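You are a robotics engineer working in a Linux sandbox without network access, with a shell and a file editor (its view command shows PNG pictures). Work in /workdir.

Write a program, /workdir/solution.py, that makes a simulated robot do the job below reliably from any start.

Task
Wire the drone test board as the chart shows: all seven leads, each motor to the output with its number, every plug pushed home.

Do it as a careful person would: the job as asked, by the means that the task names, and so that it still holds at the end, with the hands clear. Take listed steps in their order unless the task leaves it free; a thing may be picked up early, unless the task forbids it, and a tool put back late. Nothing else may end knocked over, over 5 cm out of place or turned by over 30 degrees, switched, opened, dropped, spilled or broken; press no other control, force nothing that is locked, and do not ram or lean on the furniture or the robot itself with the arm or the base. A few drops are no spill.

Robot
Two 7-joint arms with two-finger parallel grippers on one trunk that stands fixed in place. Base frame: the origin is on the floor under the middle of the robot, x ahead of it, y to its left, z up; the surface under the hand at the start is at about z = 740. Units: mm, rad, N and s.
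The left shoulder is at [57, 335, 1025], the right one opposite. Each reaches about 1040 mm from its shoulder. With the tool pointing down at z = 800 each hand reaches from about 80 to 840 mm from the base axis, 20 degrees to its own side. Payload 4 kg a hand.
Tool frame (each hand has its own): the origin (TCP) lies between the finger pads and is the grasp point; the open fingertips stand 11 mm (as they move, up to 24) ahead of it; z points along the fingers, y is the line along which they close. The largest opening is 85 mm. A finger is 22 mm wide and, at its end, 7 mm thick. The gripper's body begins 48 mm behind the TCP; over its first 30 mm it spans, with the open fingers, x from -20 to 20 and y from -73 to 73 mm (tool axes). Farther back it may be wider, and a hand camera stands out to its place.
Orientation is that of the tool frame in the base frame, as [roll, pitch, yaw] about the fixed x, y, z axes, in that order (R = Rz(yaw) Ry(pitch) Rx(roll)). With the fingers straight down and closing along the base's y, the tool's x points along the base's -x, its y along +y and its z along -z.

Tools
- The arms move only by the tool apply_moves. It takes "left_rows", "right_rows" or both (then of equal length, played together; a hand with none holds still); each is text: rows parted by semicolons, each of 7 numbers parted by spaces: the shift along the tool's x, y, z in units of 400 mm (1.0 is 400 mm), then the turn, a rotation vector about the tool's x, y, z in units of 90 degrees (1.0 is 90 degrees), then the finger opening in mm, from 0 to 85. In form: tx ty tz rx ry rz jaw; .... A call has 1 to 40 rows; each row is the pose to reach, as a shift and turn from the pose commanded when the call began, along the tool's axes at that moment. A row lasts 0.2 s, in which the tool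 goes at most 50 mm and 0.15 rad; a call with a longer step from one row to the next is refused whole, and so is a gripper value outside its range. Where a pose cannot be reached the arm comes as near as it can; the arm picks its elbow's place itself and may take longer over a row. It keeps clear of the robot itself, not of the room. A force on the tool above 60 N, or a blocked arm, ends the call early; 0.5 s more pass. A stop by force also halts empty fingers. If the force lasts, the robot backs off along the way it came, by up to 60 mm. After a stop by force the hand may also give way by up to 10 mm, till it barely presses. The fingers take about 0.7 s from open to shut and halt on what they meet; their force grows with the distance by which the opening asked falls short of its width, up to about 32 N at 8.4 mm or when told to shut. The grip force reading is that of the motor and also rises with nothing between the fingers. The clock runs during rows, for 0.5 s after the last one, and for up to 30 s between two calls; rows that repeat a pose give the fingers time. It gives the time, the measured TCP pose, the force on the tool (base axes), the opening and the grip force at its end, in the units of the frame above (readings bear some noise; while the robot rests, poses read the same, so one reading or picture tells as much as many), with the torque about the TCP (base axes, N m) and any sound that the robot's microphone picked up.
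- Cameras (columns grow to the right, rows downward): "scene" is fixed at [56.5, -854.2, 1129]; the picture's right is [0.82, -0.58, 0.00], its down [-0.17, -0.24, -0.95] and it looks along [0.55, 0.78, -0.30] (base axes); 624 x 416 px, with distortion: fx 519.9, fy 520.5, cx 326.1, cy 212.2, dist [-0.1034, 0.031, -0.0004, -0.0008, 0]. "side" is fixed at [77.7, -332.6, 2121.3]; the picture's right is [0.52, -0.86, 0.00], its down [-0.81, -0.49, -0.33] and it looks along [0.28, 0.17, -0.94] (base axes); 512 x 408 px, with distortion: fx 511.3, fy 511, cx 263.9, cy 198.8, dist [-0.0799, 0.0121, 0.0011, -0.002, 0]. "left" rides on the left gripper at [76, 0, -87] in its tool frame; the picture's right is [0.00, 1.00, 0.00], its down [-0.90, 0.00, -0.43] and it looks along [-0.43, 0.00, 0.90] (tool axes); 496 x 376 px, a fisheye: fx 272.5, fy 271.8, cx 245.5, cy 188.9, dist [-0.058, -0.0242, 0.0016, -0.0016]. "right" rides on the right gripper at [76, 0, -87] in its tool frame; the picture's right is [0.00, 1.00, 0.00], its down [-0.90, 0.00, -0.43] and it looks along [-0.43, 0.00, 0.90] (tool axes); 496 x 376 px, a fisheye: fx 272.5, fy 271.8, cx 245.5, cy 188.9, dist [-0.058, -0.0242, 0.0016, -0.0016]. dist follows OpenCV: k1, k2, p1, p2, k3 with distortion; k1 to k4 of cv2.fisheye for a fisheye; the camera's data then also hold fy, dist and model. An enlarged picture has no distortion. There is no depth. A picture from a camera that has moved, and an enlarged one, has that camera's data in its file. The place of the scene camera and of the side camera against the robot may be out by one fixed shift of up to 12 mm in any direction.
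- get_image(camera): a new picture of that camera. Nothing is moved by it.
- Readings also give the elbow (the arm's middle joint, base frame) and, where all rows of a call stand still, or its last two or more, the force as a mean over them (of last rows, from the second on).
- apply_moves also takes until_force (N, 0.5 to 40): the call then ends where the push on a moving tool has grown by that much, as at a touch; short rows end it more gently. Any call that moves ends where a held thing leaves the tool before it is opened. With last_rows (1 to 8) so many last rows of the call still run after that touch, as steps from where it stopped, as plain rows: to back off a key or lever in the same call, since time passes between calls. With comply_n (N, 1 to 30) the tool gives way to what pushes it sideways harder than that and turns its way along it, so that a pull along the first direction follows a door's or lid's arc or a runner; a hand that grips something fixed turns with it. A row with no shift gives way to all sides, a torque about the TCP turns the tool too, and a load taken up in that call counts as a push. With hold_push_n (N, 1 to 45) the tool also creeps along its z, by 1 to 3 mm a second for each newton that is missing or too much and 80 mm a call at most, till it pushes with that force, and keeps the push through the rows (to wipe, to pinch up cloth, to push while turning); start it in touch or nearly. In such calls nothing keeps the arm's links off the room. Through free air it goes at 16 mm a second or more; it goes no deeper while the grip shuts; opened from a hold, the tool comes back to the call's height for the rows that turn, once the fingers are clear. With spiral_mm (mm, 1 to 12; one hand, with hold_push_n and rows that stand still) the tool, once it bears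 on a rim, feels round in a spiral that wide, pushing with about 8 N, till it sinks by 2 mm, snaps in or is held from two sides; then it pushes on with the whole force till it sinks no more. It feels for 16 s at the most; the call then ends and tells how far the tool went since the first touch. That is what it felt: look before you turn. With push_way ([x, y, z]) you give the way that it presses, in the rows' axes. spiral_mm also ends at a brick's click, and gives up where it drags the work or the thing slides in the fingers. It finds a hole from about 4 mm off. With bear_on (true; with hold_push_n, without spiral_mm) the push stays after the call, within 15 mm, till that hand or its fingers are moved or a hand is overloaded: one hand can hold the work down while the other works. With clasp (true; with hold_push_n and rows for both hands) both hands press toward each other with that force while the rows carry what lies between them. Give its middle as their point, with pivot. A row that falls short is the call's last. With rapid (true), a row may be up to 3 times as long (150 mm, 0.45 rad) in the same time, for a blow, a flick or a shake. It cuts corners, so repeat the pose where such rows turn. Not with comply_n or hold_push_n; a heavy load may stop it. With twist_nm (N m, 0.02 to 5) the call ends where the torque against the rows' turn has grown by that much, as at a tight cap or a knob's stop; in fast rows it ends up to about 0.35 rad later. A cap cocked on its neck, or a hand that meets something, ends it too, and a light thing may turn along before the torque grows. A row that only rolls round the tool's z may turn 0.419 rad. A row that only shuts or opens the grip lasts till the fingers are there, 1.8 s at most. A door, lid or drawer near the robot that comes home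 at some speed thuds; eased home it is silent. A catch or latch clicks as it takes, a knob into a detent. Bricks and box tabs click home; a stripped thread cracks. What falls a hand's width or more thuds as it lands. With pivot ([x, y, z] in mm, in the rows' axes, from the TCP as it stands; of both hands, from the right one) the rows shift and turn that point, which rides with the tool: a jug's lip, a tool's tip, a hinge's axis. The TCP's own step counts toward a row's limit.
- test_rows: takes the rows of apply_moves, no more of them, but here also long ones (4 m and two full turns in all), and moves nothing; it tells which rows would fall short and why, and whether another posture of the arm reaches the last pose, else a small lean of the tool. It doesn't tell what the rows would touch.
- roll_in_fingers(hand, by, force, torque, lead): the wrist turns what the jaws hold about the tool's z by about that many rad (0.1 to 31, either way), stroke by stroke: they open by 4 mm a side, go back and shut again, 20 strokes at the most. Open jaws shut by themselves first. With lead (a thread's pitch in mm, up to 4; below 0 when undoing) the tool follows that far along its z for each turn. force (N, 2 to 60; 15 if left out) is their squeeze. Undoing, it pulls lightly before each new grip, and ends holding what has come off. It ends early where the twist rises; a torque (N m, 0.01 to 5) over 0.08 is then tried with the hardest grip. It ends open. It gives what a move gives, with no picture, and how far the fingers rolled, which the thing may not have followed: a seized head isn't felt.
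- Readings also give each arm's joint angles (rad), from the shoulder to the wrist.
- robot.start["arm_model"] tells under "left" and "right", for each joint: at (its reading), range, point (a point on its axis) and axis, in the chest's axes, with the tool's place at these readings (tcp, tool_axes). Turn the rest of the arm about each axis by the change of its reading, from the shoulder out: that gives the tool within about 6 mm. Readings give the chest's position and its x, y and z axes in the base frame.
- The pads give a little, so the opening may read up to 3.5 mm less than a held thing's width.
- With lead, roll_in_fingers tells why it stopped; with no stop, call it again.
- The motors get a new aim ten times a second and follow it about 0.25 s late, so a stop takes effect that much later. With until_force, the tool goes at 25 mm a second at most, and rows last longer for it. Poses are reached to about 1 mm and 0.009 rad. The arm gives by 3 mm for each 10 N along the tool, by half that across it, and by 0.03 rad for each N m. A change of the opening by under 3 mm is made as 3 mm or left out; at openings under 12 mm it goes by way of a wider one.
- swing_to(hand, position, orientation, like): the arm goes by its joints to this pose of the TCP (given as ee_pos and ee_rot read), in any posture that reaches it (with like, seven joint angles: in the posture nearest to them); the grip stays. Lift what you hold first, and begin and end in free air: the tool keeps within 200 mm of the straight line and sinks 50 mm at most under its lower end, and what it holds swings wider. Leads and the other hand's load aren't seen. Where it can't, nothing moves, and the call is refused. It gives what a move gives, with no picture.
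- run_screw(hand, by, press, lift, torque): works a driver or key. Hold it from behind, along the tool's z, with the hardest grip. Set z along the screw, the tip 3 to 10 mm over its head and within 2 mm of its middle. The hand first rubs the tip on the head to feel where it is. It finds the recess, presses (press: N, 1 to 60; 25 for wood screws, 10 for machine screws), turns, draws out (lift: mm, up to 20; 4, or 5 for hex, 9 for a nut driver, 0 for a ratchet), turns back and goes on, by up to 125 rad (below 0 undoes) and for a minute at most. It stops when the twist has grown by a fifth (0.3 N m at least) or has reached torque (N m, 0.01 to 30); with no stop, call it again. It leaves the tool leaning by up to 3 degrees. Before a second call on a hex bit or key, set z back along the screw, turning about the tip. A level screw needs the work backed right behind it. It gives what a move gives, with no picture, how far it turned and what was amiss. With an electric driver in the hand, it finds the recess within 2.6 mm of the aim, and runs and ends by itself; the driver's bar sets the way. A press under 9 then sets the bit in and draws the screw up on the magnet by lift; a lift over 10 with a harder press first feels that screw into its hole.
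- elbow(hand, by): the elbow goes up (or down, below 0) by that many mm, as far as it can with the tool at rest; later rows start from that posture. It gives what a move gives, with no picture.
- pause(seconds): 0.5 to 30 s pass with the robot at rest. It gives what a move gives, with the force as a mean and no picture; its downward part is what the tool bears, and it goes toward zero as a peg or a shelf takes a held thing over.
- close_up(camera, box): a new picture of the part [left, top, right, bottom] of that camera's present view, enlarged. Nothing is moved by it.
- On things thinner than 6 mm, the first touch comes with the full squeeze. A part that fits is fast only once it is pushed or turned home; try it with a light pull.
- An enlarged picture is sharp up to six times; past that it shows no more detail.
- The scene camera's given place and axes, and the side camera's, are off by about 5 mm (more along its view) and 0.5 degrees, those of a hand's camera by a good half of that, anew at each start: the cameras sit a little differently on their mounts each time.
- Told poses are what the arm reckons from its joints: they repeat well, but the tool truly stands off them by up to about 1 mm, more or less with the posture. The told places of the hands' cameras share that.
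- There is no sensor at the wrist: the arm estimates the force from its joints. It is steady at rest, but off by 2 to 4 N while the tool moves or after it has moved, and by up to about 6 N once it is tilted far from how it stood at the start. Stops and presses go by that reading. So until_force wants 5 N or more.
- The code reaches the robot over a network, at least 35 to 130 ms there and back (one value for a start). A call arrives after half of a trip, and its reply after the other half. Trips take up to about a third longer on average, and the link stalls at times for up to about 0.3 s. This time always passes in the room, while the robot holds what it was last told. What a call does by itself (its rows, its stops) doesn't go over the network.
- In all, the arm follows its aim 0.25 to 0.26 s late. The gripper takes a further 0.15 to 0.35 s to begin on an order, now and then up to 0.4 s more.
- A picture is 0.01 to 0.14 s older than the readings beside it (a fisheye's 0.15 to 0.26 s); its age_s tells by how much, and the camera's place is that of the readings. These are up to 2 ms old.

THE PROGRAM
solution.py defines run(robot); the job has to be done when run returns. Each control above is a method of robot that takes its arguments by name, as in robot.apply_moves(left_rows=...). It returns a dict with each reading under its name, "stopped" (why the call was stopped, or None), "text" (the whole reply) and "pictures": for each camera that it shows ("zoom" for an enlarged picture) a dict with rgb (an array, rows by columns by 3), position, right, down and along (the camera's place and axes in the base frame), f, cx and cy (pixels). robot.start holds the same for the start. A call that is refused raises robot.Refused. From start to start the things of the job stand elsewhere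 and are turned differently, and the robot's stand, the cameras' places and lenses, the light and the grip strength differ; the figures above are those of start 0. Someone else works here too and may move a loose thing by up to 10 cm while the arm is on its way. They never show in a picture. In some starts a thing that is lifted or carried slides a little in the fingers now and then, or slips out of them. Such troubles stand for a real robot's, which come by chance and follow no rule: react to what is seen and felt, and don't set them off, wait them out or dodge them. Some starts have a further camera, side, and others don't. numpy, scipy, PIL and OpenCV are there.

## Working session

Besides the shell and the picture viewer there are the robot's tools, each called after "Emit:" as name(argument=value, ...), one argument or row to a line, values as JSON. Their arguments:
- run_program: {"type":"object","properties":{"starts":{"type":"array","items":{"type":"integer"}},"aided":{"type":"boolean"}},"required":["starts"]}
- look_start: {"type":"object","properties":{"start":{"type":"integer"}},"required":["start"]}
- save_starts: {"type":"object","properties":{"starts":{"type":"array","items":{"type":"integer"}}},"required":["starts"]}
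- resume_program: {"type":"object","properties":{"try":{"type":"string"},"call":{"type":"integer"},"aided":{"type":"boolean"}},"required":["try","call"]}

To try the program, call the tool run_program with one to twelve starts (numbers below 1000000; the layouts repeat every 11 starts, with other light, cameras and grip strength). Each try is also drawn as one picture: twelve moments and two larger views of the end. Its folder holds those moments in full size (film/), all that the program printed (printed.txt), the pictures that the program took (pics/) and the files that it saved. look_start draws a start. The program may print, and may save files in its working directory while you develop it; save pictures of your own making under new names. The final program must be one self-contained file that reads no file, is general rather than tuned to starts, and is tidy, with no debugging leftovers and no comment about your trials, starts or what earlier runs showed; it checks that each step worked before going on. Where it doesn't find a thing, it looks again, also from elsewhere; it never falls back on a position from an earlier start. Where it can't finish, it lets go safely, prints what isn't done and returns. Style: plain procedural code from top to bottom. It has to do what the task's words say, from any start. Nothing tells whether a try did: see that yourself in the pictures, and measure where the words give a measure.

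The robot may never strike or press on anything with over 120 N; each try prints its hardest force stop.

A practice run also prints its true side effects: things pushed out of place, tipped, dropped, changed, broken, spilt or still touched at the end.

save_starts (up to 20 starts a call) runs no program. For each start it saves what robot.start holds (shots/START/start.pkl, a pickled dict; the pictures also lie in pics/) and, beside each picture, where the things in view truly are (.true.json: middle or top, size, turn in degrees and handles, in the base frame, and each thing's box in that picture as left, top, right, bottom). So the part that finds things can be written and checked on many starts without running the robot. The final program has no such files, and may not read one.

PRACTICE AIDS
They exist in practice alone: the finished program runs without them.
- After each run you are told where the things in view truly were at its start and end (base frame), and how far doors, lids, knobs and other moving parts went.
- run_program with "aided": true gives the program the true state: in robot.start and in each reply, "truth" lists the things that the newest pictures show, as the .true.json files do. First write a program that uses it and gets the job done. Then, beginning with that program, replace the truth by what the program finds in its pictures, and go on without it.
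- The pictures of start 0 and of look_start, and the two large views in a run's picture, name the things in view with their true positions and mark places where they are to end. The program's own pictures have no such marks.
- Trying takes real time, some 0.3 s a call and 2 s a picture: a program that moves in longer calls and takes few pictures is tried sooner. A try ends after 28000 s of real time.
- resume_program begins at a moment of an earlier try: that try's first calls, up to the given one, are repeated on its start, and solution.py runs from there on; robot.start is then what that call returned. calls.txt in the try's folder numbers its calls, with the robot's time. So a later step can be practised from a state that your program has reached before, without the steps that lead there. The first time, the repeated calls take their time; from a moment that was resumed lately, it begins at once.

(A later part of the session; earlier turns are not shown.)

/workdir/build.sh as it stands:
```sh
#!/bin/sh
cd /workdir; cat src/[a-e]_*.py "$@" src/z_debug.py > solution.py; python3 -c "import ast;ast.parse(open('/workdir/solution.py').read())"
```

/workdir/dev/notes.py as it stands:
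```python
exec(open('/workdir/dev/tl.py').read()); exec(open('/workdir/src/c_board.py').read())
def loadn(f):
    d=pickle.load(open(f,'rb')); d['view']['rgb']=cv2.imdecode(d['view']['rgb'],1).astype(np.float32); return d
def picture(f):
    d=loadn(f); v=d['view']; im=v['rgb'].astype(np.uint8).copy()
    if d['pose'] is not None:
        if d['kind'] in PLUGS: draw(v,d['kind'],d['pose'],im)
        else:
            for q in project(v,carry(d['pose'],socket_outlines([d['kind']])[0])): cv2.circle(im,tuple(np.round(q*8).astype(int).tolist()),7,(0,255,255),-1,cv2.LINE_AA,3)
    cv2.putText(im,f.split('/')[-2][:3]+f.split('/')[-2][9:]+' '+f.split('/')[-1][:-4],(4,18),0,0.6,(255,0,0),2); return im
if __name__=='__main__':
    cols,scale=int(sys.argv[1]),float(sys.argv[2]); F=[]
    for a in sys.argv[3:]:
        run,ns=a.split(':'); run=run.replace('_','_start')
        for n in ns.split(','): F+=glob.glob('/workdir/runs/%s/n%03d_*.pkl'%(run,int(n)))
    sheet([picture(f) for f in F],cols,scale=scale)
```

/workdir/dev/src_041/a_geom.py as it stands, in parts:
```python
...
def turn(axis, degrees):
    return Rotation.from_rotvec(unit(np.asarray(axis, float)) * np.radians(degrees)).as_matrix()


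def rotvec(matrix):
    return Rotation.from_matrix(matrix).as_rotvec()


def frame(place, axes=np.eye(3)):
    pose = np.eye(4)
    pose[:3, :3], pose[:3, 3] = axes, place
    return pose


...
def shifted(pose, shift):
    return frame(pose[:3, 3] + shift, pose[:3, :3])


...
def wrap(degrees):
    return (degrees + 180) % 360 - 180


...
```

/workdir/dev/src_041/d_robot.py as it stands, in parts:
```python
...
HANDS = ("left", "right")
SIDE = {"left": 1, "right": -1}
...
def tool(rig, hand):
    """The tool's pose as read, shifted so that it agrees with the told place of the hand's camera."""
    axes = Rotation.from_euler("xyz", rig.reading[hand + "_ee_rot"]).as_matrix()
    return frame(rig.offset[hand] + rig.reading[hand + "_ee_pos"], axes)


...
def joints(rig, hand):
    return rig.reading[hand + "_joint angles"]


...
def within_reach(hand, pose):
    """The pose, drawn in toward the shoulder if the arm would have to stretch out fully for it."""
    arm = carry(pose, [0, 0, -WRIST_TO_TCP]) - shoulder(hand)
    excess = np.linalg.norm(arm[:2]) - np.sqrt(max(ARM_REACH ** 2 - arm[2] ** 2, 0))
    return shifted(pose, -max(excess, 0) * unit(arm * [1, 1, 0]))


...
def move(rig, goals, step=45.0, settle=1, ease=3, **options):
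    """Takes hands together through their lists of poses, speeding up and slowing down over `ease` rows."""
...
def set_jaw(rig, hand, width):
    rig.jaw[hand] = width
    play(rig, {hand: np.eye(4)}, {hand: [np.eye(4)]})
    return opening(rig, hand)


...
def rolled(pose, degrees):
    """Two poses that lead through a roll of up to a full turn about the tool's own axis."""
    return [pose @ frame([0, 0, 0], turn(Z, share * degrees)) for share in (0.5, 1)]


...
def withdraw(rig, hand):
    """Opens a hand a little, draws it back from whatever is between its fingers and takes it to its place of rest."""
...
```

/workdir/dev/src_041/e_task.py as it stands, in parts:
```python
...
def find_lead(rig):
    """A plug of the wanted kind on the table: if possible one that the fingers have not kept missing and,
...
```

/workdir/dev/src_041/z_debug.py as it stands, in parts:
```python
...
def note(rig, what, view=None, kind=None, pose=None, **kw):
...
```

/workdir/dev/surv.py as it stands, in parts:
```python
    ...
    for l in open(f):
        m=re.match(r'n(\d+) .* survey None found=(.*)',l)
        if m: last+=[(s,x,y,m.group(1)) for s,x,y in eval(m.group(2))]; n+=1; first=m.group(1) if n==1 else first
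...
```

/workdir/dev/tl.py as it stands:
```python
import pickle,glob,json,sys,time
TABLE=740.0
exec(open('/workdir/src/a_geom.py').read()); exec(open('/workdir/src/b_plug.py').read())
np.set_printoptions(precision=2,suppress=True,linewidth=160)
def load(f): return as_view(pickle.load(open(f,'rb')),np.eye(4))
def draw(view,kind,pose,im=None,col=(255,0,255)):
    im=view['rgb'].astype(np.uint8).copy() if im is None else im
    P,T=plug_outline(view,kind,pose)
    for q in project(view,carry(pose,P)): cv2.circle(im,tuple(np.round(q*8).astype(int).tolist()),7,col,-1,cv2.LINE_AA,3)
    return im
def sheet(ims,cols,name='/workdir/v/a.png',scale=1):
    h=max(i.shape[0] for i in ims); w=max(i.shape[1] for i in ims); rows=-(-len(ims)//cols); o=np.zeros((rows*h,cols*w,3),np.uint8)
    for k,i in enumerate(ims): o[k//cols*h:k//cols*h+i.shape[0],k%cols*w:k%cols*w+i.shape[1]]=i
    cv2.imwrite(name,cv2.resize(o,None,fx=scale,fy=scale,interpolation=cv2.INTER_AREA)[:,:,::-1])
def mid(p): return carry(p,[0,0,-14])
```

```bash
cd /workdir; cat > dev/scramble.py <<'E'

# ======== scramble the leads before the job (development only)
real_measure = measure_board
def measure_board(rig):
    real_measure(rig)
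    rng = np.random.default_rng(int(abs(rig.robot.start["left_ee_pos"][0] * 1000 + rig.board[0, 3] * 977)))
    rig.visited, rig.missed, rig.stuck = [], [], 0
    for kind in rng.permutation(["red", "red", "black", "white", "blue"])[:4]:
        rig.lead = str(kind)
        try:
            plug = find_lead(rig); hand, grasp = plug.hand, plug.grasp
            rig.jaw[hand] = plug.width + 12
            wrist = np.degrees(joints(rig, hand)[6]); roll = np.degrees(rotvec(tool(rig, hand)[:3, :3].T @ grasp[:3, :3])[2])
            roll = SIDE[hand] * (wrap(wrist + SIDE[hand] * roll) - wrist)
            halfway = rolled(frame([*grasp[:2, 3], tool(rig, hand)[2, 3] - 20], tool(rig, hand)[:3, :3]), roll)[0]
            move(rig, {hand: [within_reach(hand, halfway), shifted(grasp, 40 * Z), shifted(grasp, 16 * Z)]})
            move(rig, {hand: [grasp]}, step=8, until_force=8); set_jaw(rig, hand, 0)
            x, y = grasp[:2, 3]; off = SIDE[hand] * (y - rig.board[1, 3])
            goal = rng.uniform(250, 400 if hand == "left" else 370); d = np.clip(goal - off, -110, 110)
            far = x > 640
            dx = (-1 if far else 1) * (abs(d) ** 2 / 500 + rng.uniform(0, 15))
            spin = np.degrees(np.arctan2(SIDE[hand] * d, 280)) * (1 if far else -1)
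            end = frame(grasp[:3, 3] + [dx, SIDE[hand] * d, 12], turn(Z, spin) @ grasp[:3, :3])
            move(rig, {hand: [shifted(grasp, 30 * Z), within_reach(hand, shifted(end, 18 * Z))]}, step=15)
            move(rig, {hand: [within_reach(hand, end)]}, step=8, until_force=6)
            rig.visited.append(end[:3, 3] - 30 * Z); rig.visited.append(end[:3, 3] - 30 * Z); rig.visited.append(end[:3, 3] - 30 * Z)
            note(rig, "scrambled " + rig.lead, frm=grasp[:2, 3], to=end[:2, 3])
        except Trouble as trouble:
            note(rig, "scramble trouble " + str(trouble))
        for hand in HANDS:
            with suppress(Trouble): withdraw(rig, hand)
    note(rig, "SCRAMBLED")
E
./build.sh dev/scramble.py
```

```text
(no output)
```

Emit:
run_program(
  starts=[200,201,202,203,204,205,206,207,208],
  aided=true,
)

```text
start 200: the program ran to its end; ended at 1469 s after 913 calls; force stops 0; side effects: none; picture: runs/043_start200/film.png
truly, at the start (base frame, mm): red power lead middle [577.0, 187.0, 743.0]; yellow power plug middle [434.0, 168.0, 745.0], turned -83.0 degrees; yellow power plug middle [720.0, 205.0, 745.0], turned -83.0 degrees; red power lead middle [666.0, -270.0, 743.0]; yellow power plug middle [522.0, -272.0, 745.0], turned -89.0 degrees; yellow power plug middle [810.0, -268.0, 745.0], turned -89.0 degrees; red power lead middle [682.0, 261.0, 743.0]; yellow power plug middle [538.0, 253.0, 745.0], turned -87.0 degrees; yellow power plug middle [826.0, 269.0, 745.0], turned -87.0 degrees; red power lead middle [697.0, -349.0, 743.0]; yellow power plug middle [555.0, -368.0, 745.0], turned -83.0 degrees; yellow power plug middle [840.0, -330.0, 745.0], turned -83.0 degrees; black barrel lead middle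 [573.0, 342.0, 743.0]; black barrel plug middle [439.0, 392.0, 745.0], turned -108.0 degrees; black barrel plug middle [708.0, 294.0, 745.0], turned -107.0 degrees; blue network lead middle [594.0, -316.0, 744.0]
truly, at the end (base frame, mm): red power lead middle [675.0, 47.0, 863.0]; yellow power plug middle [659.0, 78.0, 789.0], turned 90.0 degrees; yellow power plug middle [659.0, 6.0, 789.0], turned 90.0 degrees; red power lead middle [582.0, 41.0, 864.0]; yellow power plug middle [615.0, 6.0, 789.0], turned 90.0 degrees; yellow power plug middle [551.0, 78.0, 789.0], turned 90.0 degrees; red power lead middle [668.0, -144.0, 866.0]; yellow power plug middle [659.0, -106.0, 789.0], turned 90.0 degrees; yellow power plug middle [659.0, -178.0, 789.0], turned 90.0 degrees; red power lead middle [588.0, -141.0, 866.0]; yellow power plug middle [551.0, -178.0, 789.0], turned 90.0 degrees; yellow power plug middle [615.0, -106.0, 789.0], turned 90.0 degrees; black barrel lead middle [603.0, -52.0, 866.0]; black barrel plug middle [553.0, -50.0, 789.0], turned 90.0 degrees; black barrel plug middle [637.0, -50.0, 789.0], turned 90.0 degrees; blue network lead middle [582.0, 33.0, 865.0]
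OUT 4 to MOTOR 4: the fingers missed the lying plug
OUT 4 to MOTOR 4: the fingers missed the lying plug
OUT 4 to MOTOR 4: no red lead is to be seen
OUT 4 to MOTOR 4: no red lead is to be seen
OUT 2 to MOTOR 2: no red lead is to be seen
All seven leads are plugged in.

start 201: the program ran to its end; ended at 1381 s after 833 calls; force stops 0; side effects: none; picture: runs/043_start201/film.png
truly, at the start (base frame, mm): red power lead middle [655.0, 216.0, 743.0]; yellow power plug middle [516.0, 180.0, 745.0], turned -75.0 degrees; yellow power plug middle [795.0, 253.0, 745.0], turned -75.0 degrees; red power lead middle [578.0, -279.0, 743.0]; yellow power plug middle [435.0, -296.0, 745.0], turned -83.0 degrees; yellow power plug middle [721.0, -261.0, 745.0], turned -83.0 degrees; red power lead middle [665.0, 286.0, 744.0]; yellow power plug middle [525.0, 253.0, 746.0], turned -74.0 degrees; yellow power plug middle [806.0, 315.0, 745.0], turned -78.0 degrees; red power lead middle [548.0, -342.0, 743.0]; yellow power plug middle [405.0, -356.0, 745.0], turned -84.0 degrees; yellow power plug middle [691.0, -328.0, 745.0], turned -84.0 degrees; black barrel lead middle [569.0, 219.0, 743.0]; black barrel plug middle [425.0, 221.0, 745.0], turned -91.0 degrees; black barrel plug middle [712.0, 214.0, 746.0], turned -95.0 degrees; blue network lead middle [680.0, -396.0, 744.0]
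truly, at the end (base frame, mm): red power lead middle [587.0, -143.0, 860.0]; yellow power plug middle [615.0, -106.0, 789.0], turned 90.0 degrees; yellow power plug middle [551.0, -178.0, 789.0], turned 90.0 degrees; red power lead middle [580.0, 41.0, 865.0]; yellow power plug middle [615.0, 6.0, 789.0], turned 90.0 degrees; yellow power plug middle [550.0, 78.0, 789.0], turned 90.0 degrees; red power lead middle [669.0, -144.0, 865.0]; yellow power plug middle [659.0, -106.0, 789.0], turned 90.0 degrees; yellow power plug middle [659.0, -178.0, 789.0], turned 90.0 degrees; red power lead middle [675.0, 38.0, 863.0]; yellow power plug middle [659.0, 6.0, 789.0], turned 90.0 degrees; yellow power plug middle [659.0, 78.0, 789.0], turned 90.0 degrees; black barrel lead middle [605.0, -52.0, 866.0]; black barrel plug middle [553.0, -50.0, 789.0], turned 90.0 degrees; black barrel plug middle [637.0, -50.0, 789.0], turned 90.0 degrees; blue network lead middle [582.0, 33.0, 865.0]
OUT 3 to MOTOR 3: a plug has slid in the fingers
OUT 4 to MOTOR 4: stopped in row 7 (right hand): the held thing left the tool
OUT 2 to MOTOR 2: stopped in row 6 (right hand): the held thing left the tool
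OUT 2 to MOTOR 2: stopped in row 6 (right hand): the held thing left the tool
USB to CAMERA: the right hand ended 28 mm and 4 degrees short of its goal
USB to CAMERA: the right hand ended 14 mm and 5 degrees short of its goal
LAN to SCANNER: stopped in row 9 (right hand): the held thing left the tool
All seven leads are plugged in.

start 202: the program ran to its end; ended at 1214 s after 738 calls; force stops 0; side effects: none; picture: runs/043_start202/film.png
truly, at the start (base frame, mm): red power lead middle [548.0, 176.0, 743.0]; yellow power plug middle [404.0, 186.0, 745.0], turned -94.0 degrees; yellow power plug middle [691.0, 166.0, 745.0], turned -94.0 degrees; red power lead middle [646.0, -308.0, 743.0]; yellow power plug middle [507.0, -269.0, 745.0], turned -106.0 degrees; yellow power plug middle [785.0, -347.0, 745.0], turned -106.0 degrees; red power lead middle [567.0, 238.0, 743.0]; yellow power plug middle [423.0, 230.0, 745.0], turned -87.0 degrees; yellow power plug middle [711.0, 245.0, 745.0], turned -87.0 degrees; red power lead middle [554.0, -345.0, 743.0]; yellow power plug middle [410.0, -345.0, 745.0], turned -90.0 degrees; yellow power plug middle [698.0, -345.0, 745.0], turned -90.0 degrees; black barrel lead middle [567.0, 288.0, 743.0]; black barrel plug middle [423.0, 286.0, 745.0], turned -89.0 degrees; black barrel plug middle [711.0, 291.0, 745.0], turned -89.0 degrees; blue network lead middle [674.0, -434.0, 744.0]
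truly, at the end (base frame, mm): red power lead middle [601.0, -144.0, 856.0]; yellow power plug middle [615.0, -106.0, 789.0], turned 90.0 degrees; yellow power plug middle [551.0, -178.0, 789.0], turned 90.0 degrees; red power lead middle [578.0, 41.0, 864.0]; yellow power plug middle [615.0, 6.0, 789.0], turned 90.0 degrees; yellow power plug middle [551.0, 78.0, 789.0], turned 90.0 degrees; red power lead middle [678.0, 45.0, 863.0]; yellow power plug middle [659.0, 78.0, 789.0], turned 90.0 degrees; yellow power plug middle [660.0, 6.0, 789.0], turned 90.0 degrees; red power lead middle [670.0, -142.0, 866.0]; yellow power plug middle [659.0, -178.0, 789.0], turned 90.0 degrees; yellow power plug middle [659.0, -106.0, 789.0], turned 90.0 degrees; black barrel lead middle [603.0, -53.0, 866.0]; black barrel plug middle [553.0, -50.0, 789.0], turned 90.0 degrees; black barrel plug middle [637.0, -50.0, 789.0], turned 90.0 degrees; blue network lead middle [582.0, 34.0, 865.0]
OUT 3 to MOTOR 3: stopped in row 7 (left hand): the held thing left the tool
OUT 4 to MOTOR 4: a plug has slid in the fingers
All seven leads are plugged in.

start 203: the program ran to its end; ended at 1117 s after 680 calls; force stops 0; side effects: none; picture: runs/043_start203/film.png
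truly, at the start (base frame, mm): red power lead middle [575.0, 180.0, 743.0]; yellow power plug middle [431.0, 174.0, 745.0], turned -88.0 degrees; yellow power plug middle [718.0, 186.0, 745.0], turned -88.0 degrees; red power lead middle [630.0, -283.0, 743.0]; yellow power plug middle [488.0, -307.0, 745.0], turned -80.0 degrees; yellow power plug middle [772.0, -258.0, 745.0], turned -80.0 degrees; red power lead middle [647.0, 275.0, 743.0]; yellow power plug middle [503.0, 270.0, 745.0], turned -88.0 degrees; yellow power plug middle [791.0, 281.0, 745.0], turned -88.0 degrees; red power lead middle [678.0, -371.0, 743.0]; yellow power plug middle [534.0, -376.0, 745.0], turned -88.0 degrees; yellow power plug middle [822.0, -366.0, 745.0], turned -88.0 degrees; black barrel lead middle [552.0, 289.0, 743.0]; black barrel plug middle [408.0, 280.0, 745.0], turned -86.0 degrees; black barrel plug middle [695.0, 299.0, 745.0], turned -86.0 degrees; blue network lead middle [690.0, -422.0, 744.0]
truly, at the end (base frame, mm): red power lead middle [593.0, 41.0, 864.0]; yellow power plug middle [551.0, 78.0, 789.0], turned 90.0 degrees; yellow power plug middle [615.0, 6.0, 789.0], turned 90.0 degrees; red power lead middle [667.0, -140.0, 867.0]; yellow power plug middle [659.0, -178.0, 789.0], turned 90.0 degrees; yellow power plug middle [659.0, -106.0, 789.0], turned 90.0 degrees; red power lead middle [589.0, -138.0, 856.0]; yellow power plug middle [615.0, -106.0, 789.0], turned 90.0 degrees; yellow power plug middle [551.0, -178.0, 789.0], turned 90.0 degrees; red power lead middle [662.0, 47.0, 867.0]; yellow power plug middle [659.0, 6.0, 789.0], turned 90.0 degrees; yellow power plug middle [659.0, 78.0, 789.0], turned 90.0 degrees; black barrel lead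 middle [604.0, -52.0, 866.0]; black barrel plug middle [553.0, -50.0, 789.0], turned 90.0 degrees; black barrel plug middle [637.0, -50.0, 789.0], turned 91.0 degrees; blue network lead middle [581.0, 38.0, 865.0]
All seven leads are plugged in.

start 204: the program ran to its end; ended at 1606 s after 972 calls; force stops 0; side effects: none; picture: runs/043_start204/film.png
truly, at the start (base frame, mm): red power lead middle [645.0, 238.0, 743.0]; yellow power plug middle [505.0, 204.0, 745.0], turned -73.0 degrees; yellow power plug middle [788.0, 257.0, 745.0], turned -86.0 degrees; red power lead middle [557.0, -303.0, 743.0]; yellow power plug middle [413.0, -304.0, 745.0], turned -90.0 degrees; yellow power plug middle [701.0, -302.0, 745.0], turned -90.0 degrees; red power lead middle [576.0, 240.0, 746.0]; yellow power plug middle [433.0, 253.0, 745.0], turned -90.0 degrees; yellow power plug middle [715.0, 205.0, 746.0], turned -109.0 degrees; red power lead middle [675.0, -354.0, 743.0]; yellow power plug middle [531.0, -340.0, 745.0], turned -95.0 degrees; yellow power plug middle [818.0, -367.0, 745.0], turned -95.0 degrees; black barrel lead middle [657.0, 305.0, 743.0]; black barrel plug middle [517.0, 273.0, 745.0], turned -77.0 degrees; black barrel plug middle [797.0, 338.0, 745.0], turned -77.0 degrees; blue network lead middle [680.0, -420.0, 744.0]
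truly, at the end (base frame, mm): red power lead middle [675.0, 45.0, 864.0]; yellow power plug middle [659.0, 78.0, 789.0], turned 90.0 degrees; yellow power plug middle [659.0, 6.0, 789.0], turned 90.0 degrees; red power lead middle [668.0, -141.0, 867.0]; yellow power plug middle [659.0, -178.0, 789.0], turned 90.0 degrees; yellow power plug middle [659.0, -106.0, 789.0], turned 90.0 degrees; red power lead middle [592.0, 41.0, 865.0]; yellow power plug middle [551.0, 78.0, 789.0], turned 90.0 degrees; yellow power plug middle [615.0, 6.0, 789.0], turned 90.0 degrees; red power lead middle [587.0, -138.0, 865.0]; yellow power plug middle [551.0, -178.0, 789.0], turned 90.0 degrees; yellow power plug middle [615.0, -106.0, 789.0], turned 90.0 degrees; black barrel lead middle [603.0, -52.0, 866.0]; black barrel plug middle [553.0, -50.0, 789.0], turned 91.0 degrees; black barrel plug middle [637.0, -50.0, 789.0], turned 90.0 degrees; blue network lead middle [580.0, 36.0, 865.0]
hub 12 V to computer 12 V: the fingers missed the hanging plug
hub 12 V to computer 12 V: the fingers missed the hanging plug
hub 12 V to computer 12 V: the fingers missed the hanging plug
hub 12 V to computer 12 V: the fingers missed the lying plug
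hub 12 V to computer 12 V: the fingers missed the lying plug
hub 12 V to computer 12 V: the fingers missed the lying plug
OUT 2 to MOTOR 2: the hanging plug faces the wrong way
All seven leads are plugged in.

start 205: the program ran to its end; ended at 1217 s after 706 calls; force stops 0; side effects: none; picture: runs/043_start205/film.png
truly, at the start (base frame, mm): red power lead middle [632.0, 176.0, 743.0]; yellow power plug middle [488.0, 174.0, 745.0], turned -84.0 degrees; yellow power plug middle [775.0, 163.0, 745.0], turned -98.0 degrees; red power lead middle [659.0, -321.0, 743.0]; yellow power plug middle [521.0, -281.0, 745.0], turned -103.0 degrees; yellow power plug middle [798.0, -360.0, 745.0], turned -102.0 degrees; red power lead middle [597.0, 213.0, 743.0]; yellow power plug middle [453.0, 215.0, 745.0], turned -91.0 degrees; yellow power plug middle [741.0, 210.0, 745.0], turned -91.0 degrees; red power lead middle [646.0, -339.0, 746.0]; yellow power plug middle [510.0, -383.0, 745.0], turned -78.0 degrees; yellow power plug middle [770.0, -268.0, 746.0], turned -53.0 degrees; black barrel lead middle [667.0, 318.0, 743.0]; black barrel plug middle [526.0, 287.0, 745.0], turned -75.0 degrees; black barrel plug middle [807.0, 347.0, 745.0], turned -78.0 degrees; blue network lead middle [629.0, -439.0, 744.0]
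truly, at the end (base frame, mm): red power lead middle [674.0, 46.0, 864.0]; yellow power plug middle [659.0, 78.0, 789.0], turned 90.0 degrees; yellow power plug middle [659.0, 6.0, 789.0], turned 90.0 degrees; red power lead middle [669.0, -143.0, 867.0]; yellow power plug middle [659.0, -178.0, 789.0], turned 90.0 degrees; yellow power plug middle [659.0, -106.0, 789.0], turned 90.0 degrees; red power lead middle [589.0, -139.0, 856.0]; yellow power plug middle [615.0, -106.0, 789.0], turned 90.0 degrees; yellow power plug middle [551.0, -178.0, 789.0], turned 90.0 degrees; red power lead middle [560.0, 41.0, 846.0]; yellow power plug middle [615.0, 6.0, 789.0], turned 90.0 degrees; yellow power plug middle [551.0, 78.0, 789.0], turned 90.0 degrees; black barrel lead middle [603.0, -53.0, 866.0]; black barrel plug middle [553.0, -50.0, 789.0], turned 90.0 degrees; black barrel plug middle [637.0, -50.0, 789.0], turned 90.0 degrees; blue network lead middle [582.0, 34.0, 865.0]
All seven leads are plugged in.

start 206: the program ran to its end; ended at 1174 s after 705 calls; force stops 0; side effects: none; picture: runs/043_start206/film.png
truly, at the start (base frame, mm): red power lead middle [668.0, 196.0, 745.0]; yellow power plug middle [525.0, 203.0, 746.0], turned -99.0 degrees; yellow power plug middle [812.0, 198.0, 745.0], turned -89.0 degrees; red power lead middle [593.0, -275.0, 744.0]; yellow power plug middle [451.0, -254.0, 745.0], turned -99.0 degrees; yellow power plug middle [736.0, -294.0, 748.0], turned -97.0 degrees; red power lead middle [593.0, 201.0, 743.0]; yellow power plug middle [457.0, 156.0, 745.0], turned -78.0 degrees; yellow power plug middle [727.0, 255.0, 745.0], turned -70.0 degrees; red power lead middle [671.0, -299.0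, 743.0]; yellow power plug middle [528.0, -290.0, 745.0], turned -88.0 degrees; yellow power plug middle [812.0, -329.0, 745.0], turned -105.0 degrees; black barrel lead middle [650.0, 348.0, 743.0]; black barrel plug middle [511.0, 383.0, 745.0], turned -106.0 degrees; black barrel plug middle [787.0, 305.0, 745.0], turned -111.0 degrees; blue network lead middle [636.0, -388.0, 744.0]
truly, at the end (base frame, mm): red power lead middle [592.0, 41.0, 865.0]; yellow power plug middle [615.0, 6.0, 789.0], turned 90.0 degrees; yellow power plug middle [551.0, 78.0, 789.0], turned 90.0 degrees; red power lead middle [668.0, -141.0, 867.0]; yellow power plug middle [659.0, -178.0, 789.0], turned 90.0 degrees; yellow power plug middle [659.0, -106.0, 789.0], turned 90.0 degrees; red power lead middle [590.0, -138.0, 855.0]; yellow power plug middle [615.0, -106.0, 789.0], turned 90.0 degrees; yellow power plug middle [551.0, -178.0, 789.0], turned 90.0 degrees; red power lead middle [661.0, 46.0, 867.0]; yellow power plug middle [659.0, 6.0, 789.0], turned 90.0 degrees; yellow power plug middle [659.0, 78.0, 789.0], turned 90.0 degrees; black barrel lead middle [604.0, -53.0, 866.0]; black barrel plug middle [553.0, -50.0, 789.0], turned 90.0 degrees; black barrel plug middle [637.0, -50.0, 789.0], turned 90.0 degrees; blue network lead middle [579.0, 39.0, 865.0]
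OUT 1 to MOTOR 1: the fingers missed the lying plug
All seven leads are plugged in.

start 207: the program ran to its end; ended at 1105 s after 687 calls; force stops 0; side effects: none; picture: runs/043_start207/film.png
truly, at the start (base frame, mm): red power lead middle [564.0, 193.0, 743.0]; yellow power plug middle [420.0, 203.0, 745.0], turned -94.0 degrees; yellow power plug middle [708.0, 184.0, 745.0], turned -94.0 degrees; red power lead middle [644.0, -325.0, 743.0]; yellow power plug middle [500.0, -309.0, 745.0], turned -96.0 degrees; yellow power plug middle [787.0, -342.0, 745.0], turned -96.0 degrees; red power lead middle [634.0, 213.0, 743.0]; yellow power plug middle [490.0, 218.0, 745.0], turned -92.0 degrees; yellow power plug middle [777.0, 208.0, 745.0], turned -92.0 degrees; red power lead middle [581.0, -350.0, 743.0]; yellow power plug middle [437.0, -348.0, 745.0], turned -91.0 degrees; yellow power plug middle [725.0, -352.0, 745.0], turned -91.0 degrees; black barrel lead middle [697.0, 292.0, 743.0]; black barrel plug middle [553.0, 293.0, 745.0], turned -90.0 degrees; black barrel plug middle [840.0, 291.0, 745.0], turned -90.0 degrees; blue network lead middle [647.0, -425.0, 744.0]
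truly, at the end (base frame, mm): red power lead middle [593.0, 40.0, 864.0]; yellow power plug middle [551.0, 78.0, 789.0], turned 90.0 degrees; yellow power plug middle [615.0, 6.0, 789.0], turned 90.0 degrees; red power lead middle [588.0, -138.0, 865.0]; yellow power plug middle [551.0, -178.0, 789.0], turned 90.0 degrees; yellow power plug middle [615.0, -106.0, 789.0], turned 90.0 degrees; red power lead middle [672.0, 43.0, 865.0]; yellow power plug middle [659.0, 78.0, 789.0], turned 90.0 degrees; yellow power plug middle [659.0, 6.0, 789.0], turned 90.0 degrees; red power lead middle [668.0, -140.0, 867.0]; yellow power plug middle [659.0, -178.0, 789.0], turned 90.0 degrees; yellow power plug middle [659.0, -106.0, 789.0], turned 90.0 degrees; black barrel lead middle [604.0, -52.0, 866.0]; black barrel plug middle [553.0, -50.0, 789.0], turned 89.0 degrees; black barrel plug middle [637.0, -50.0, 789.0], turned 90.0 degrees; blue network lead middle [579.0, 38.0, 865.0]
All seven leads are plugged in.

start 208: the program ran to its end; ended at 2674 s after 1300 calls; force stops 0; side effects: ib video a is still touched; picture: runs/043_start208/film.png
truly, at the start (base frame, mm): red power lead middle [558.0, 186.0, 743.0]; yellow power plug middle [415.0, 165.0, 745.0], turned -82.0 degrees; yellow power plug middle [701.0, 206.0, 745.0], turned -82.0 degrees; red power lead middle [571.0, -273.0, 743.0]; yellow power plug middle [428.0, -263.0, 745.0], turned -94.0 degrees; yellow power plug middle [715.0, -284.0, 745.0], turned -94.0 degrees; red power lead middle [625.0, 241.0, 743.0]; yellow power plug middle [481.0, 246.0, 745.0], turned -92.0 degrees; yellow power plug middle [769.0, 235.0, 745.0], turned -92.0 degrees; red power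 lead middle [630.0, -328.0, 745.0]; yellow power plug middle [493.0, -371.0, 745.0], turned -71.0 degrees; yellow power plug middle [770.0, -293.0, 745.0], turned -78.0 degrees; black barrel lead middle [582.0, 291.0, 743.0]; black barrel plug middle [438.0, 289.0, 745.0], turned -89.0 degrees; black barrel plug middle [726.0, 293.0, 745.0], turned -89.0 degrees; blue network lead middle [629.0, -333.0, 744.0]
truly, at the end (base frame, mm): red power lead middle [672.0, -141.0, 865.0]; yellow power plug middle [659.0, -106.0, 789.0], turned 90.0 degrees; yellow power plug middle [659.0, -178.0, 789.0], turned 90.0 degrees; red power lead middle [563.0, 40.0, 851.0]; yellow power plug middle [615.0, 6.0, 789.0], turned 90.0 degrees; yellow power plug middle [551.0, 78.0, 789.0], turned 90.0 degrees; red power lead middle [670.0, 41.0, 866.0]; yellow power plug middle [659.0, 78.0, 789.0], turned 90.0 degrees; yellow power plug middle [659.0, 6.0, 789.0], turned 90.0 degrees; red power lead middle [589.0, -141.0, 865.0]; yellow power plug middle [551.0, -178.0, 789.0], turned 90.0 degrees; yellow power plug middle [615.0, -106.0, 789.0], turned 90.0 degrees; black barrel lead middle [604.0, -53.0, 866.0]; black barrel plug middle [553.0, -50.0, 789.0], turned 89.0 degrees; black barrel plug middle [637.0, -50.0, 789.0], turned 91.0 degrees; blue network lead middle [623.0, -332.0, 744.0]
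OUT 4 to MOTOR 4: the hanging plug faces the wrong way
OUT 4 to MOTOR 4: the hanging plug faces the wrong way
OUT 4 to MOTOR 4: the hanging plug faces the wrong way
OUT 4 to MOTOR 4: the hanging plug faces the wrong way
OUT 4 to MOTOR 4: the hanging plug faces the wrong way
OUT 4 to MOTOR 4: the hanging plug faces the wrong way
OUT 4 to MOTOR 4: the hanging plug faces the wrong way
OUT 4 to MOTOR 4: the hanging plug faces the wrong way
OUT 4 to MOTOR 4: the hanging plug faces the wrong way
OUT 4 to MOTOR 4: the hanging plug faces the wrong way
OUT 4 to MOTOR 4: the hanging plug faces the wrong way
USB to CAMERA: the hanging plug is not to be made out
USB to CAMERA: the hanging plug is not to be made out
USB to CAMERA: the hanging plug is not to be made out
USB to CAMERA: the hanging plug is not to be made out
USB to CAMERA: the hanging plug is not to be made out
USB to CAMERA: the hanging plug is not to be made out
USB to CAMERA: the hanging plug is not to be made out
USB to CAMERA: the hanging plug is not to be made out
USB to CAMERA: the hanging plug is not to be made out
FAILED RuntimeError('call cap')
```

```bash
cd /workdir; cp dev/clean_041.py solution.py
```

```text
(no output)
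```

```bash
cd /workdir; grep -E "TROUBLE|scrambl|seated| lying | pose | second " runs/043_start208/log.txt | sed -E 's/ +/ /g; s/merits=\[[^]]*\]//; s/the hanging plug//; s/grip=.*//' | cut -c1-125 | awk '/seated computer/{f=1} f' | head -64
```

```text
t=574.6 c=341 seated computer 12 V 
n088 t=581.6 c=347 lying red at [ 768.9 -293.4 746.2] axis [ 0.97 0.23 -0.01] yaw -167 TRUE [-1.2 -0.1 0.1] tilt 90/89  edge=
n095 t=598.7 c=360 lying red at [ 769. -293.1 746. ] axis [ 0.97 0.23 -0. ] yaw -167 TRUE [-1. 0.1 0. ] tilt 90/90  edge=Fals
n098 t=644.9 c=380 second red at [444.1 28.8 828.9] axis [-0.01 0.02 -1. ] yaw -89 TRUE [ 0.2 -0. -0.1] tilt 1/1 share=0.72
t=644.9 c=380 pose away=-179.25 ahead=1.4 aside=-0.35
t=644.9 c=380 TROUBLE  faces the wrong way 
n105 t=701.0 c=404 lying red at [ 717. -466. 746.1] axis [ 0.98 -0.19 -0.02] yaw -191 TRUE [-0. -0.2 -0.1] tilt 89/89  edge=F
n108 t=711.5 c=411 lying red at [ 717. -466. 746.4] axis [ 0.98 -0.19 -0.01] yaw -191 TRUE [-0.4 -0.2 -0. ] tilt 89/89  edge=
n111 t=756.4 c=431 second red at [443.9 26.5 829.6] axis [-0.01 0.02 -1. ] yaw -90 TRUE [ 0.5 0.1 -0.4] tilt 1/1 share=0.72
t=756.4 c=431 pose away=179.93 ahead=1.18 aside=-0.65
t=756.4 c=431 TROUBLE  faces the wrong way 
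n118 t=814.7 c=455 lying red at [ 716.7 -467.2 746.7] axis [ 0.98 -0.18 -0.03] yaw -190 TRUE [-0.6 -0.4 0.3] tilt 88/88  edge
n121 t=824.6 c=462 lying red at [ 716.9 -466.9 746.5] axis [ 0.98 -0.18 -0.03] yaw -190 TRUE [-0.4 -0.1 0.1] tilt 88/88  edge
n124 t=869.4 c=482 second red at [444.1 26.1 829.7] axis [-0.01 0.02 -1. ] yaw -91 TRUE [-0.1 0.9 -0.3] tilt 1/1 share=0.73
t=869.4 c=482 pose away=179.5 ahead=1.33 aside=-0.49
t=869.4 c=482 TROUBLE  faces the wrong way 
n131 t=928.2 c=506 lying red at [ 717.4 -465.9 746.4] axis [ 0.98 -0.18 -0.04] yaw -190 TRUE [-0.4 -0. -0.4] tilt 87/87  edge
n134 t=938.3 c=513 lying red at [ 717.3 -466.1 746.7] axis [ 0.98 -0.18 -0.04] yaw -190 TRUE [-0.7 -0.2 -0.3] tilt 87/88  edg
n137 t=982.6 c=533 second red at [445. 28. 831.1] axis [-0.01 0.02 -1. ] yaw -90 TRUE [0. 0.1 0.1] tilt 1/1 share=0.73
t=982.6 c=533 pose away=179.71 ahead=1.2 aside=-0.5
t=982.6 c=533 TROUBLE  faces the wrong way 
n144 t=1042.0 c=557 lying red at [ 717.4 -466.1 746.6] axis [ 0.98 -0.18 -0.04] yaw -190 TRUE [-0.6 -0.2 -0.4] tilt 87/88  ed
n147 t=1053.5 c=564 lying red at [ 717.5 -466. 746.6] axis [ 0.98 -0.18 -0.05] yaw -190 TRUE [-0.6 -0.1 -0.5] tilt 87/87  edg
n150 t=1098.5 c=584 second red at [445.7 26.2 830.6] axis [-0.01 0.02 -1. ] yaw -90 TRUE [-0.2 0.3 -0.5] tilt 0/1 share=0.73
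t=1098.5 c=584 pose away=-179.81 ahead=1.24 aside=-0.5
t=1098.5 c=584 TROUBLE  faces the wrong way 
n157 t=1159.7 c=608 lying red at [ 716.8 -464.7 746.9] axis [ 0.98 -0.18 -0.05] yaw -191 TRUE [-0.8 0. 0.3] tilt 86/87  edge=
n160 t=1171.2 c=615 lying red at [ 716.9 -464.7 746.8] axis [ 0.98 -0.18 -0.05] yaw -191 TRUE [-0.7 0.1 0.2] tilt 86/87  edge
n163 t=1215.6 c=635 second red at [443.4 27.1 831.8] axis [-0.01 0.02 -1. ] yaw -90 TRUE [-0.1 0.6 -0.2] tilt 1/1 share=0.73
t=1215.6 c=635 pose away=-179.66 ahead=1.2 aside=-0.46
t=1215.6 c=635 TROUBLE  faces the wrong way 
n170 t=1275.2 c=659 lying red at [ 715.3 -466.5 746.8] axis [ 0.98 -0.19 -0.07] yaw -191 TRUE [-0.8 0.4 -0.2] tilt 86/86  edg
n173 t=1285.1 c=666 lying red at [ 715.5 -466.3 746.9] axis [ 0.98 -0.19 -0.06] yaw -191 TRUE [-0.9 0.6 -0.3] tilt 86/87  edg
n176 t=1330.0 c=686 second red at [445.8 27.6 830.5] axis [-0.01 0.02 -1. ] yaw -90 TRUE [ 0.3 0.2 -0.5] tilt 1/1 share=0.73
t=1330.0 c=686 pose away=-179.67 ahead=1.35 aside=-0.41
t=1330.0 c=686 TROUBLE  faces the wrong way 
n183 t=1388.8 c=710 lying red at [ 716. -466. 746.7] axis [ 0.98 -0.18 -0.06] yaw -190 TRUE [-0.7 -0.2 0. ] tilt 86/86  edge=
n186 t=1400.0 c=717 lying red at [ 716.4 -466. 746.5] axis [ 0.98 -0.18 -0.08] yaw -190 TRUE [-0.4 -0.1 -0.3] tilt 86/86  edg
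n189 t=1445.7 c=737 second red at [446.1 26.3 831.4] axis [-0.01 0.02 -1. ] yaw -90 TRUE [ 0.7 0.9 -0.6] tilt 1/1 share=0.74
t=1445.7 c=737 pose away=179.72 ahead=1.1 aside=-0.53
t=1445.7 c=737 TROUBLE  faces the wrong way 
n196 t=1506.5 c=761 lying red at [ 715.3 -466.6 746.7] axis [ 0.98 -0.19 -0.06] yaw -191 TRUE [-0.6 0.3 -0.2] tilt 86/87  edg
n199 t=1516.9 c=768 lying red at [ 715.3 -466.6 746.6] axis [ 0.98 -0.19 -0.05] yaw -191 TRUE [-0.6 0.2 -0.2] tilt 86/87  edg
n202 t=1561.7 c=788 second red at [445.7 25.5 829.4] axis [-0.01 0.02 -1. ] yaw -91 TRUE [ 0.5 0.3 -0.6] tilt 1/1 share=0.72
t=1561.7 c=788 pose away=179.34 ahead=1.28 aside=-0.46
t=1561.7 c=788 TROUBLE  faces the wrong way 
n209 t=1621.1 c=812 lying red at [ 718.8 -464.5 747. ] axis [ 0.98 -0.18 -0.06] yaw -190 TRUE [-1. 0.3 0.3] tilt 86/86  edge=
n212 t=1631.3 c=819 lying red at [ 718.7 -464.6 746.9] axis [ 0.98 -0.18 -0.07] yaw -190 TRUE [-0.8 0.1 0.4] tilt 86/86  edge
n215 t=1676.0 c=839 second red at [445.8 26.4 833.2] axis [-0.01 0.02 -1. ] yaw -90 TRUE [0.5 0.2 0.2] tilt 1/1 share=0.72
t=1676.0 c=839 pose away=179.87 ahead=1.3 aside=-0.46
t=1676.0 c=839 TROUBLE  faces the wrong way 
n222 t=1735.4 c=863 lying red at [ 716.5 -467.3 746.4] axis [ 0.98 -0.18 -0.06] yaw -191 TRUE [-0.4 -0.6 0.5] tilt 86/87  edg
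n225 t=1745.9 c=870 lying red at [ 716.7 -467. 746.7] axis [ 0.98 -0.18 -0.06] yaw -191 TRUE [-0.6 -0.2 0.4] tilt 86/87  edge
n228 t=1790.5 c=890 second red at [446.1 24.7 830.2] axis [-0.01 0.02 -1. ] yaw -91 TRUE [ 0.3 0.9 -0.8] tilt 0/1 share=0.71
t=1790.5 c=890 pose away=179.11 ahead=0.88 aside=-0.55
t=1790.5 c=890 TROUBLE  faces the wrong way 
n247 t=1870.2 c=932 lying red at [ 435.7 -417.6 745.6] axis [-0.98 0.17 0.06] yaw -10 TRUE [-0.7 0.4 0.8] tilt 90/86  edge=Fa
n250 t=1900.2 c=946 second red at [446.8 24.2 830.7] axis [-0. -0.14 -0.99] yaw -91 TRUE [ 0.9 0.2 -0.4] tilt 9/8 share=0.76
t=1900.2 c=946 pose away=-1.25 ahead=8.32 aside=-0.03
n255 t=1935.9 c=964 second red at [442.5 -44.7 916. ] axis [ 0.01 -0.08 -1. ] yaw -261 TRUE [-1.5 -2.8 0.9] tilt 5/5 share=0.
t=1935.9 c=964 pose away=-8.67 ahead=-4.85 aside=0.07
 >> stopped in row 3 (left hand): it sank and bears again, or is held from two sides; the commanded pose is now the measured 
t=1990.3 c=994 seated OUT 4 
t=2005.7 c=1006 seated MOTOR 4 
```

```bash
cd /workdir; c=$(grep -m1 "short of its goal" runs/043_start201/log.txt | sed -E 's/.* c=([0-9]+) .*/\1/'); grep -v "hardest" runs/043_start201/log.txt | grep -E -A16 "^  c$((c-6)) " | sed -E 's/ +/ /g; s/ q=\[[^]]*\]//g' | cut -c1-210
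```

```text
 c573 t=990.9 apply r [452.7 -81. 924.6] sw=95 F=[2.4, -2.4, 1.9] w=60.5
 c574 t=992.7 apply r [481.6 -53.4 883.9] sw=99 F=[2.2, -0.8, 3.0] w=60.5
n133 t=992.7 c=575 closer white across at [470.9 -16.2 821.1] axis [ 0.01 0.02 -1. ] yaw -251 share=0.92
 c576 t=994.6 apply r [472.7 -23.9 838.1] sw=98 F=[2.2, -0.6, 1.9] w=60.5
 c577 t=996.1 apply r [472.8 -24. 838.3] sw=98 F=[2.1, -0.5, 2.0] w=9.9
n134 t=996.1 c=578 held white across at [471.6 -16. 821.2] axis [ 0.01 0.02 -1. ] yaw -251 share=0.89 moved=[ 0. -0.4 0. 0.3 0. -0. ] grip=[-0.2 -0.4 0.5 0.3 0.2 -0. ]
 c579 t=1002.0 apply l [454.7 93. 961.4] sw=75 F=[1.6, 1.2, 29.5] w=16.7 | r [ 459.8 42.2 1158. ] sw=88 F=[1.3, 1.7, -27.5] w=2.5
t=1002.0 c=579 TROUBLE the right hand ended 28 mm and 4 degrees short of its goal grip={'left': 'flat', 'right': 'good'} stuck=0
 c580 t=1003.6 pause {'seconds': 1} 
 c581 t=1004.8 apply l [458.8 92.1 970.6] sw=70 F=[1.2, -2.6, 29.8] w=16.7 | r [ 471.1 29.9 1161.5] sw=90 F=[0.5, 2.3, -28.4] w=2.5
 c582 t=1010.0 apply l [454.7 101.2 922.4] sw=62 F=[-0.3, 2.3, -1.1] w=16.7 | r [463. -91.9 953.8] sw=85 F=[1.3, -0.1, 2.5] w=2.5
t=1010.0 c=582 TROUBLE the right hand ended 14 mm and 5 degrees short of its goal grip={'left': 'flat', 'right': 'poor'} stuck=1
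 c583 t=1011.5 pause {'seconds': 1} 
 c584 t=1013.4 elbow {'hand': 'left', 'by': -154.08846512940616} l [454.6 101.1 922.2] sw=95 F=[-0.7, 2.4, -0.2] w=16.7
 c585 t=1019.8 apply l [ 445.6 69.6 1083.9] sw=63 F=[-1.2, -0.9, 0.0] w=17.1 | r [449.3 -95.8 945.7] sw=92 F=[2.4, -0.9, 2.7] w=2.5
 c586 t=1021.4 apply r [449.3 -95.8 945.7] sw=92 F=[2.4, -1.1, 2.5] w=60.5
 c587 t=1022.8 apply r [ 449.2 -145.9 995.9] sw=97 F=[0.2, 0.5, 1.6] w=60.5
```

```bash
cd /workdir; grep -E " survey " runs/043_start208/log.txt | sed -E 's/ +/ /g; s/None found=//; s/\.0//g' | awk '$1>="n099" && $1<="n107"' | cut -c1-150;  grep -E " survey " runs/043_start208/log.txt | sed -E 's/ +/ /g; s/None found=//; s/\.0//g' | awk '$1>="n229" && $1<="n247"' | cut -c1-150; grep -E "TROUBLE|scrambl| lying | pose | second | hanging " runs/043_start208/log.txt | sed -E 's/ +/ /g; s/merits=\[[^]]*\]//; s/the hanging plug//; s/grip=.*//' | cut -c1-125 | grep -E "scrambl|white|made out" | head -24
```

```text
n099 t=689.7 c=394 survey [(0.18, 706, 27)]
n100 t=689.7 c=395 survey [(0.19, 714, -281), (0.18, 434, -418)]
n101 t=692.9 c=397 survey [(0.23, 721, 63), (0.19, 723, -25)]
n102 t=692.9 c=398 survey [(0.19, 436, -418), (0.18, 714, -284), (0.17, 428, -265)]
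n103 t=696.2 c=400 survey []
n104 t=696.2 c=401 survey [(0.21, 718, -468), (0.19, 715, -281), (0.16, 680, -153)]
n106 t=705.6 c=407 survey []
n107 t=705.6 c=408 survey [(0.19, 717, -468), (0.19, 435, -417), (0.17, 429, -260)]
n229 t=1837.4 c=904 survey [(0.18, 706, 28)]
n230 t=1837.4 c=905 survey [(0.2, 715, -282), (0.18, 434, -417)]
n231 t=1840.9 c=907 survey [(0.24, 721, 63), (0.19, 723, -24)]
n232 t=1840.9 c=908 survey [(0.18, 434, -417), (0.17, 716, -283), (0.17, 428, -266)]
n233 t=1844.7 c=910 survey []
n234 t=1844.7 c=911 survey [(0.2, 717, -468), (0.19, 715, -281), (0.16, 680, -154)]
n235 t=1848.3 c=913 survey []
n236 t=1848.3 c=914 survey [(0.2, 718, -466), (0.19, 435, -417), (0.16, 428, -260)]
n237 t=1851.5 c=916 survey [(0.2, 702, 31)]
n238 t=1851.5 c=917 survey []
n239 t=1855 c=919 survey [(0.23, 718, 65), (0.2, 721, -22)]
n240 t=1855 c=920 survey []
n241 t=1858.6 c=922 survey []
n242 t=1858.6 c=923 survey []
n243 t=1862.2 c=925 survey []
n244 t=1862.2 c=926 survey []
n245 t=1865.4 c=928 survey [(0.18, 706, 26)]
n246 t=1865.4 c=929 survey [(0.2, 715, -282), (0.18, 434, -417)]
t=68.4 c=31 scrambled black frm=[439.34 288.66] to=[445.68 282. ]
n006 t=80.0 c=41 lying white at [410.3 378.6 745.9] axis [-1. 0.07 0.03] yaw -4  edge=False band=-0.0
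t=89.3 c=46 scrambled white frm=[410.27 378.63] to=[426.92 328.19]
t=110.8 c=61 scrambled red frm=[482.58 245.75] to=[497.94 277.54]
t=162.1 c=101 scrambled blue frm=[ 768.82 -362.71] to=[ 760.96 -364.29]
n301 t=2200.7 c=1115 lying white at [425.3 329.1 745.7] axis [-0.99 -0.12 0.04] yaw 7  edge=False band=-0.01
n302 t=2224.7 c=1125 hanging white across at [ 522.6 -140.8 870.2] axis [-0.63 0.44 -0.64] yaw -244 swing=2.26 score=0.1
n304 t=2230.6 c=1129 second white across at [530.4 -33.1 818.2] axis [ 0.33 0.69 -0.65] yaw -181 share=0.4
n306 t=2239.7 c=1133 second white across at [546. -2.7 788.7] axis [ 0.99 0.08 -0.07] yaw -180 share=0.37
t=2239.7 c=1133 TROUBLE  is not to be made out 
n307 t=2262.5 c=1141 hanging white across at [ 476.3 -125.7 896.6] axis [-0.36 0.68 -0.64] yaw -267 swing=0.0 score=0.13
t=2271.6 c=1146 TROUBLE  is not to be made out 
n310 t=2290.3 c=1154 hanging white across at [539.7 -55.9 844. ] axis [-0.36 0.68 -0.64] yaw -108 swing=0.71 score=0.1
n312 t=2296.0 c=1158 second white across at [534.8 8.6 857.3] axis [ 0.39 0.67 -0.63] yaw 66 share=0.27
n313 t=2296.0 c=1159 second white across at [541.8 13. 772.6] axis [ 0.61 0.55 -0.57] yaw -171 share=0.31
n315 t=2310.4 c=1162 second white across at [538.7 -23. 883.1] axis [ 0.07 0.94 -0.33] yaw 87 share=0.27
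t=2310.4 c=1162 TROUBLE  is not to be made out 
n318 t=2364.8 c=1180 lying white at [436. 320.3 745.9] axis [-0.99 -0.16 0.05] yaw 9  edge=False band=-0.0
n319 t=2388.6 c=1190 hanging white across at [ 522.2 -139.8 870.3] axis [-0.63 0.44 -0.64] yaw -244 swing=0.71 score=0.1
n321 t=2394.4 c=1194 second white across at [540.6 3.6 782.4] axis [-0.48 0.64 -0.6 ] yaw -173 share=0.36
t=2403.9 c=1197 TROUBLE  is not to be made out 
n323 t=2422.1 c=1205 hanging white across at [ 475.3 -125.8 896.5] axis [-0.36 0.68 -0.64] yaw -267 swing=0.71 score=0.12
n326 t=2431.3 c=1211 second white across at [614.5 -61.1 723.9] axis [ 0.13 0.98 -0.16] yaw -270 share=0.22
n327 t=2431.3 c=1212 second white across at [573. -66.3 766.5] axis [ 0.12 0.99 -0.11] yaw 77 share=0.25
```

```bash
cd /workdir; python3 dev/notes.py 3 0.85 043_208:100,246,247,301,302,303 2>&1 | tail -3
```

```text
(no output)
```

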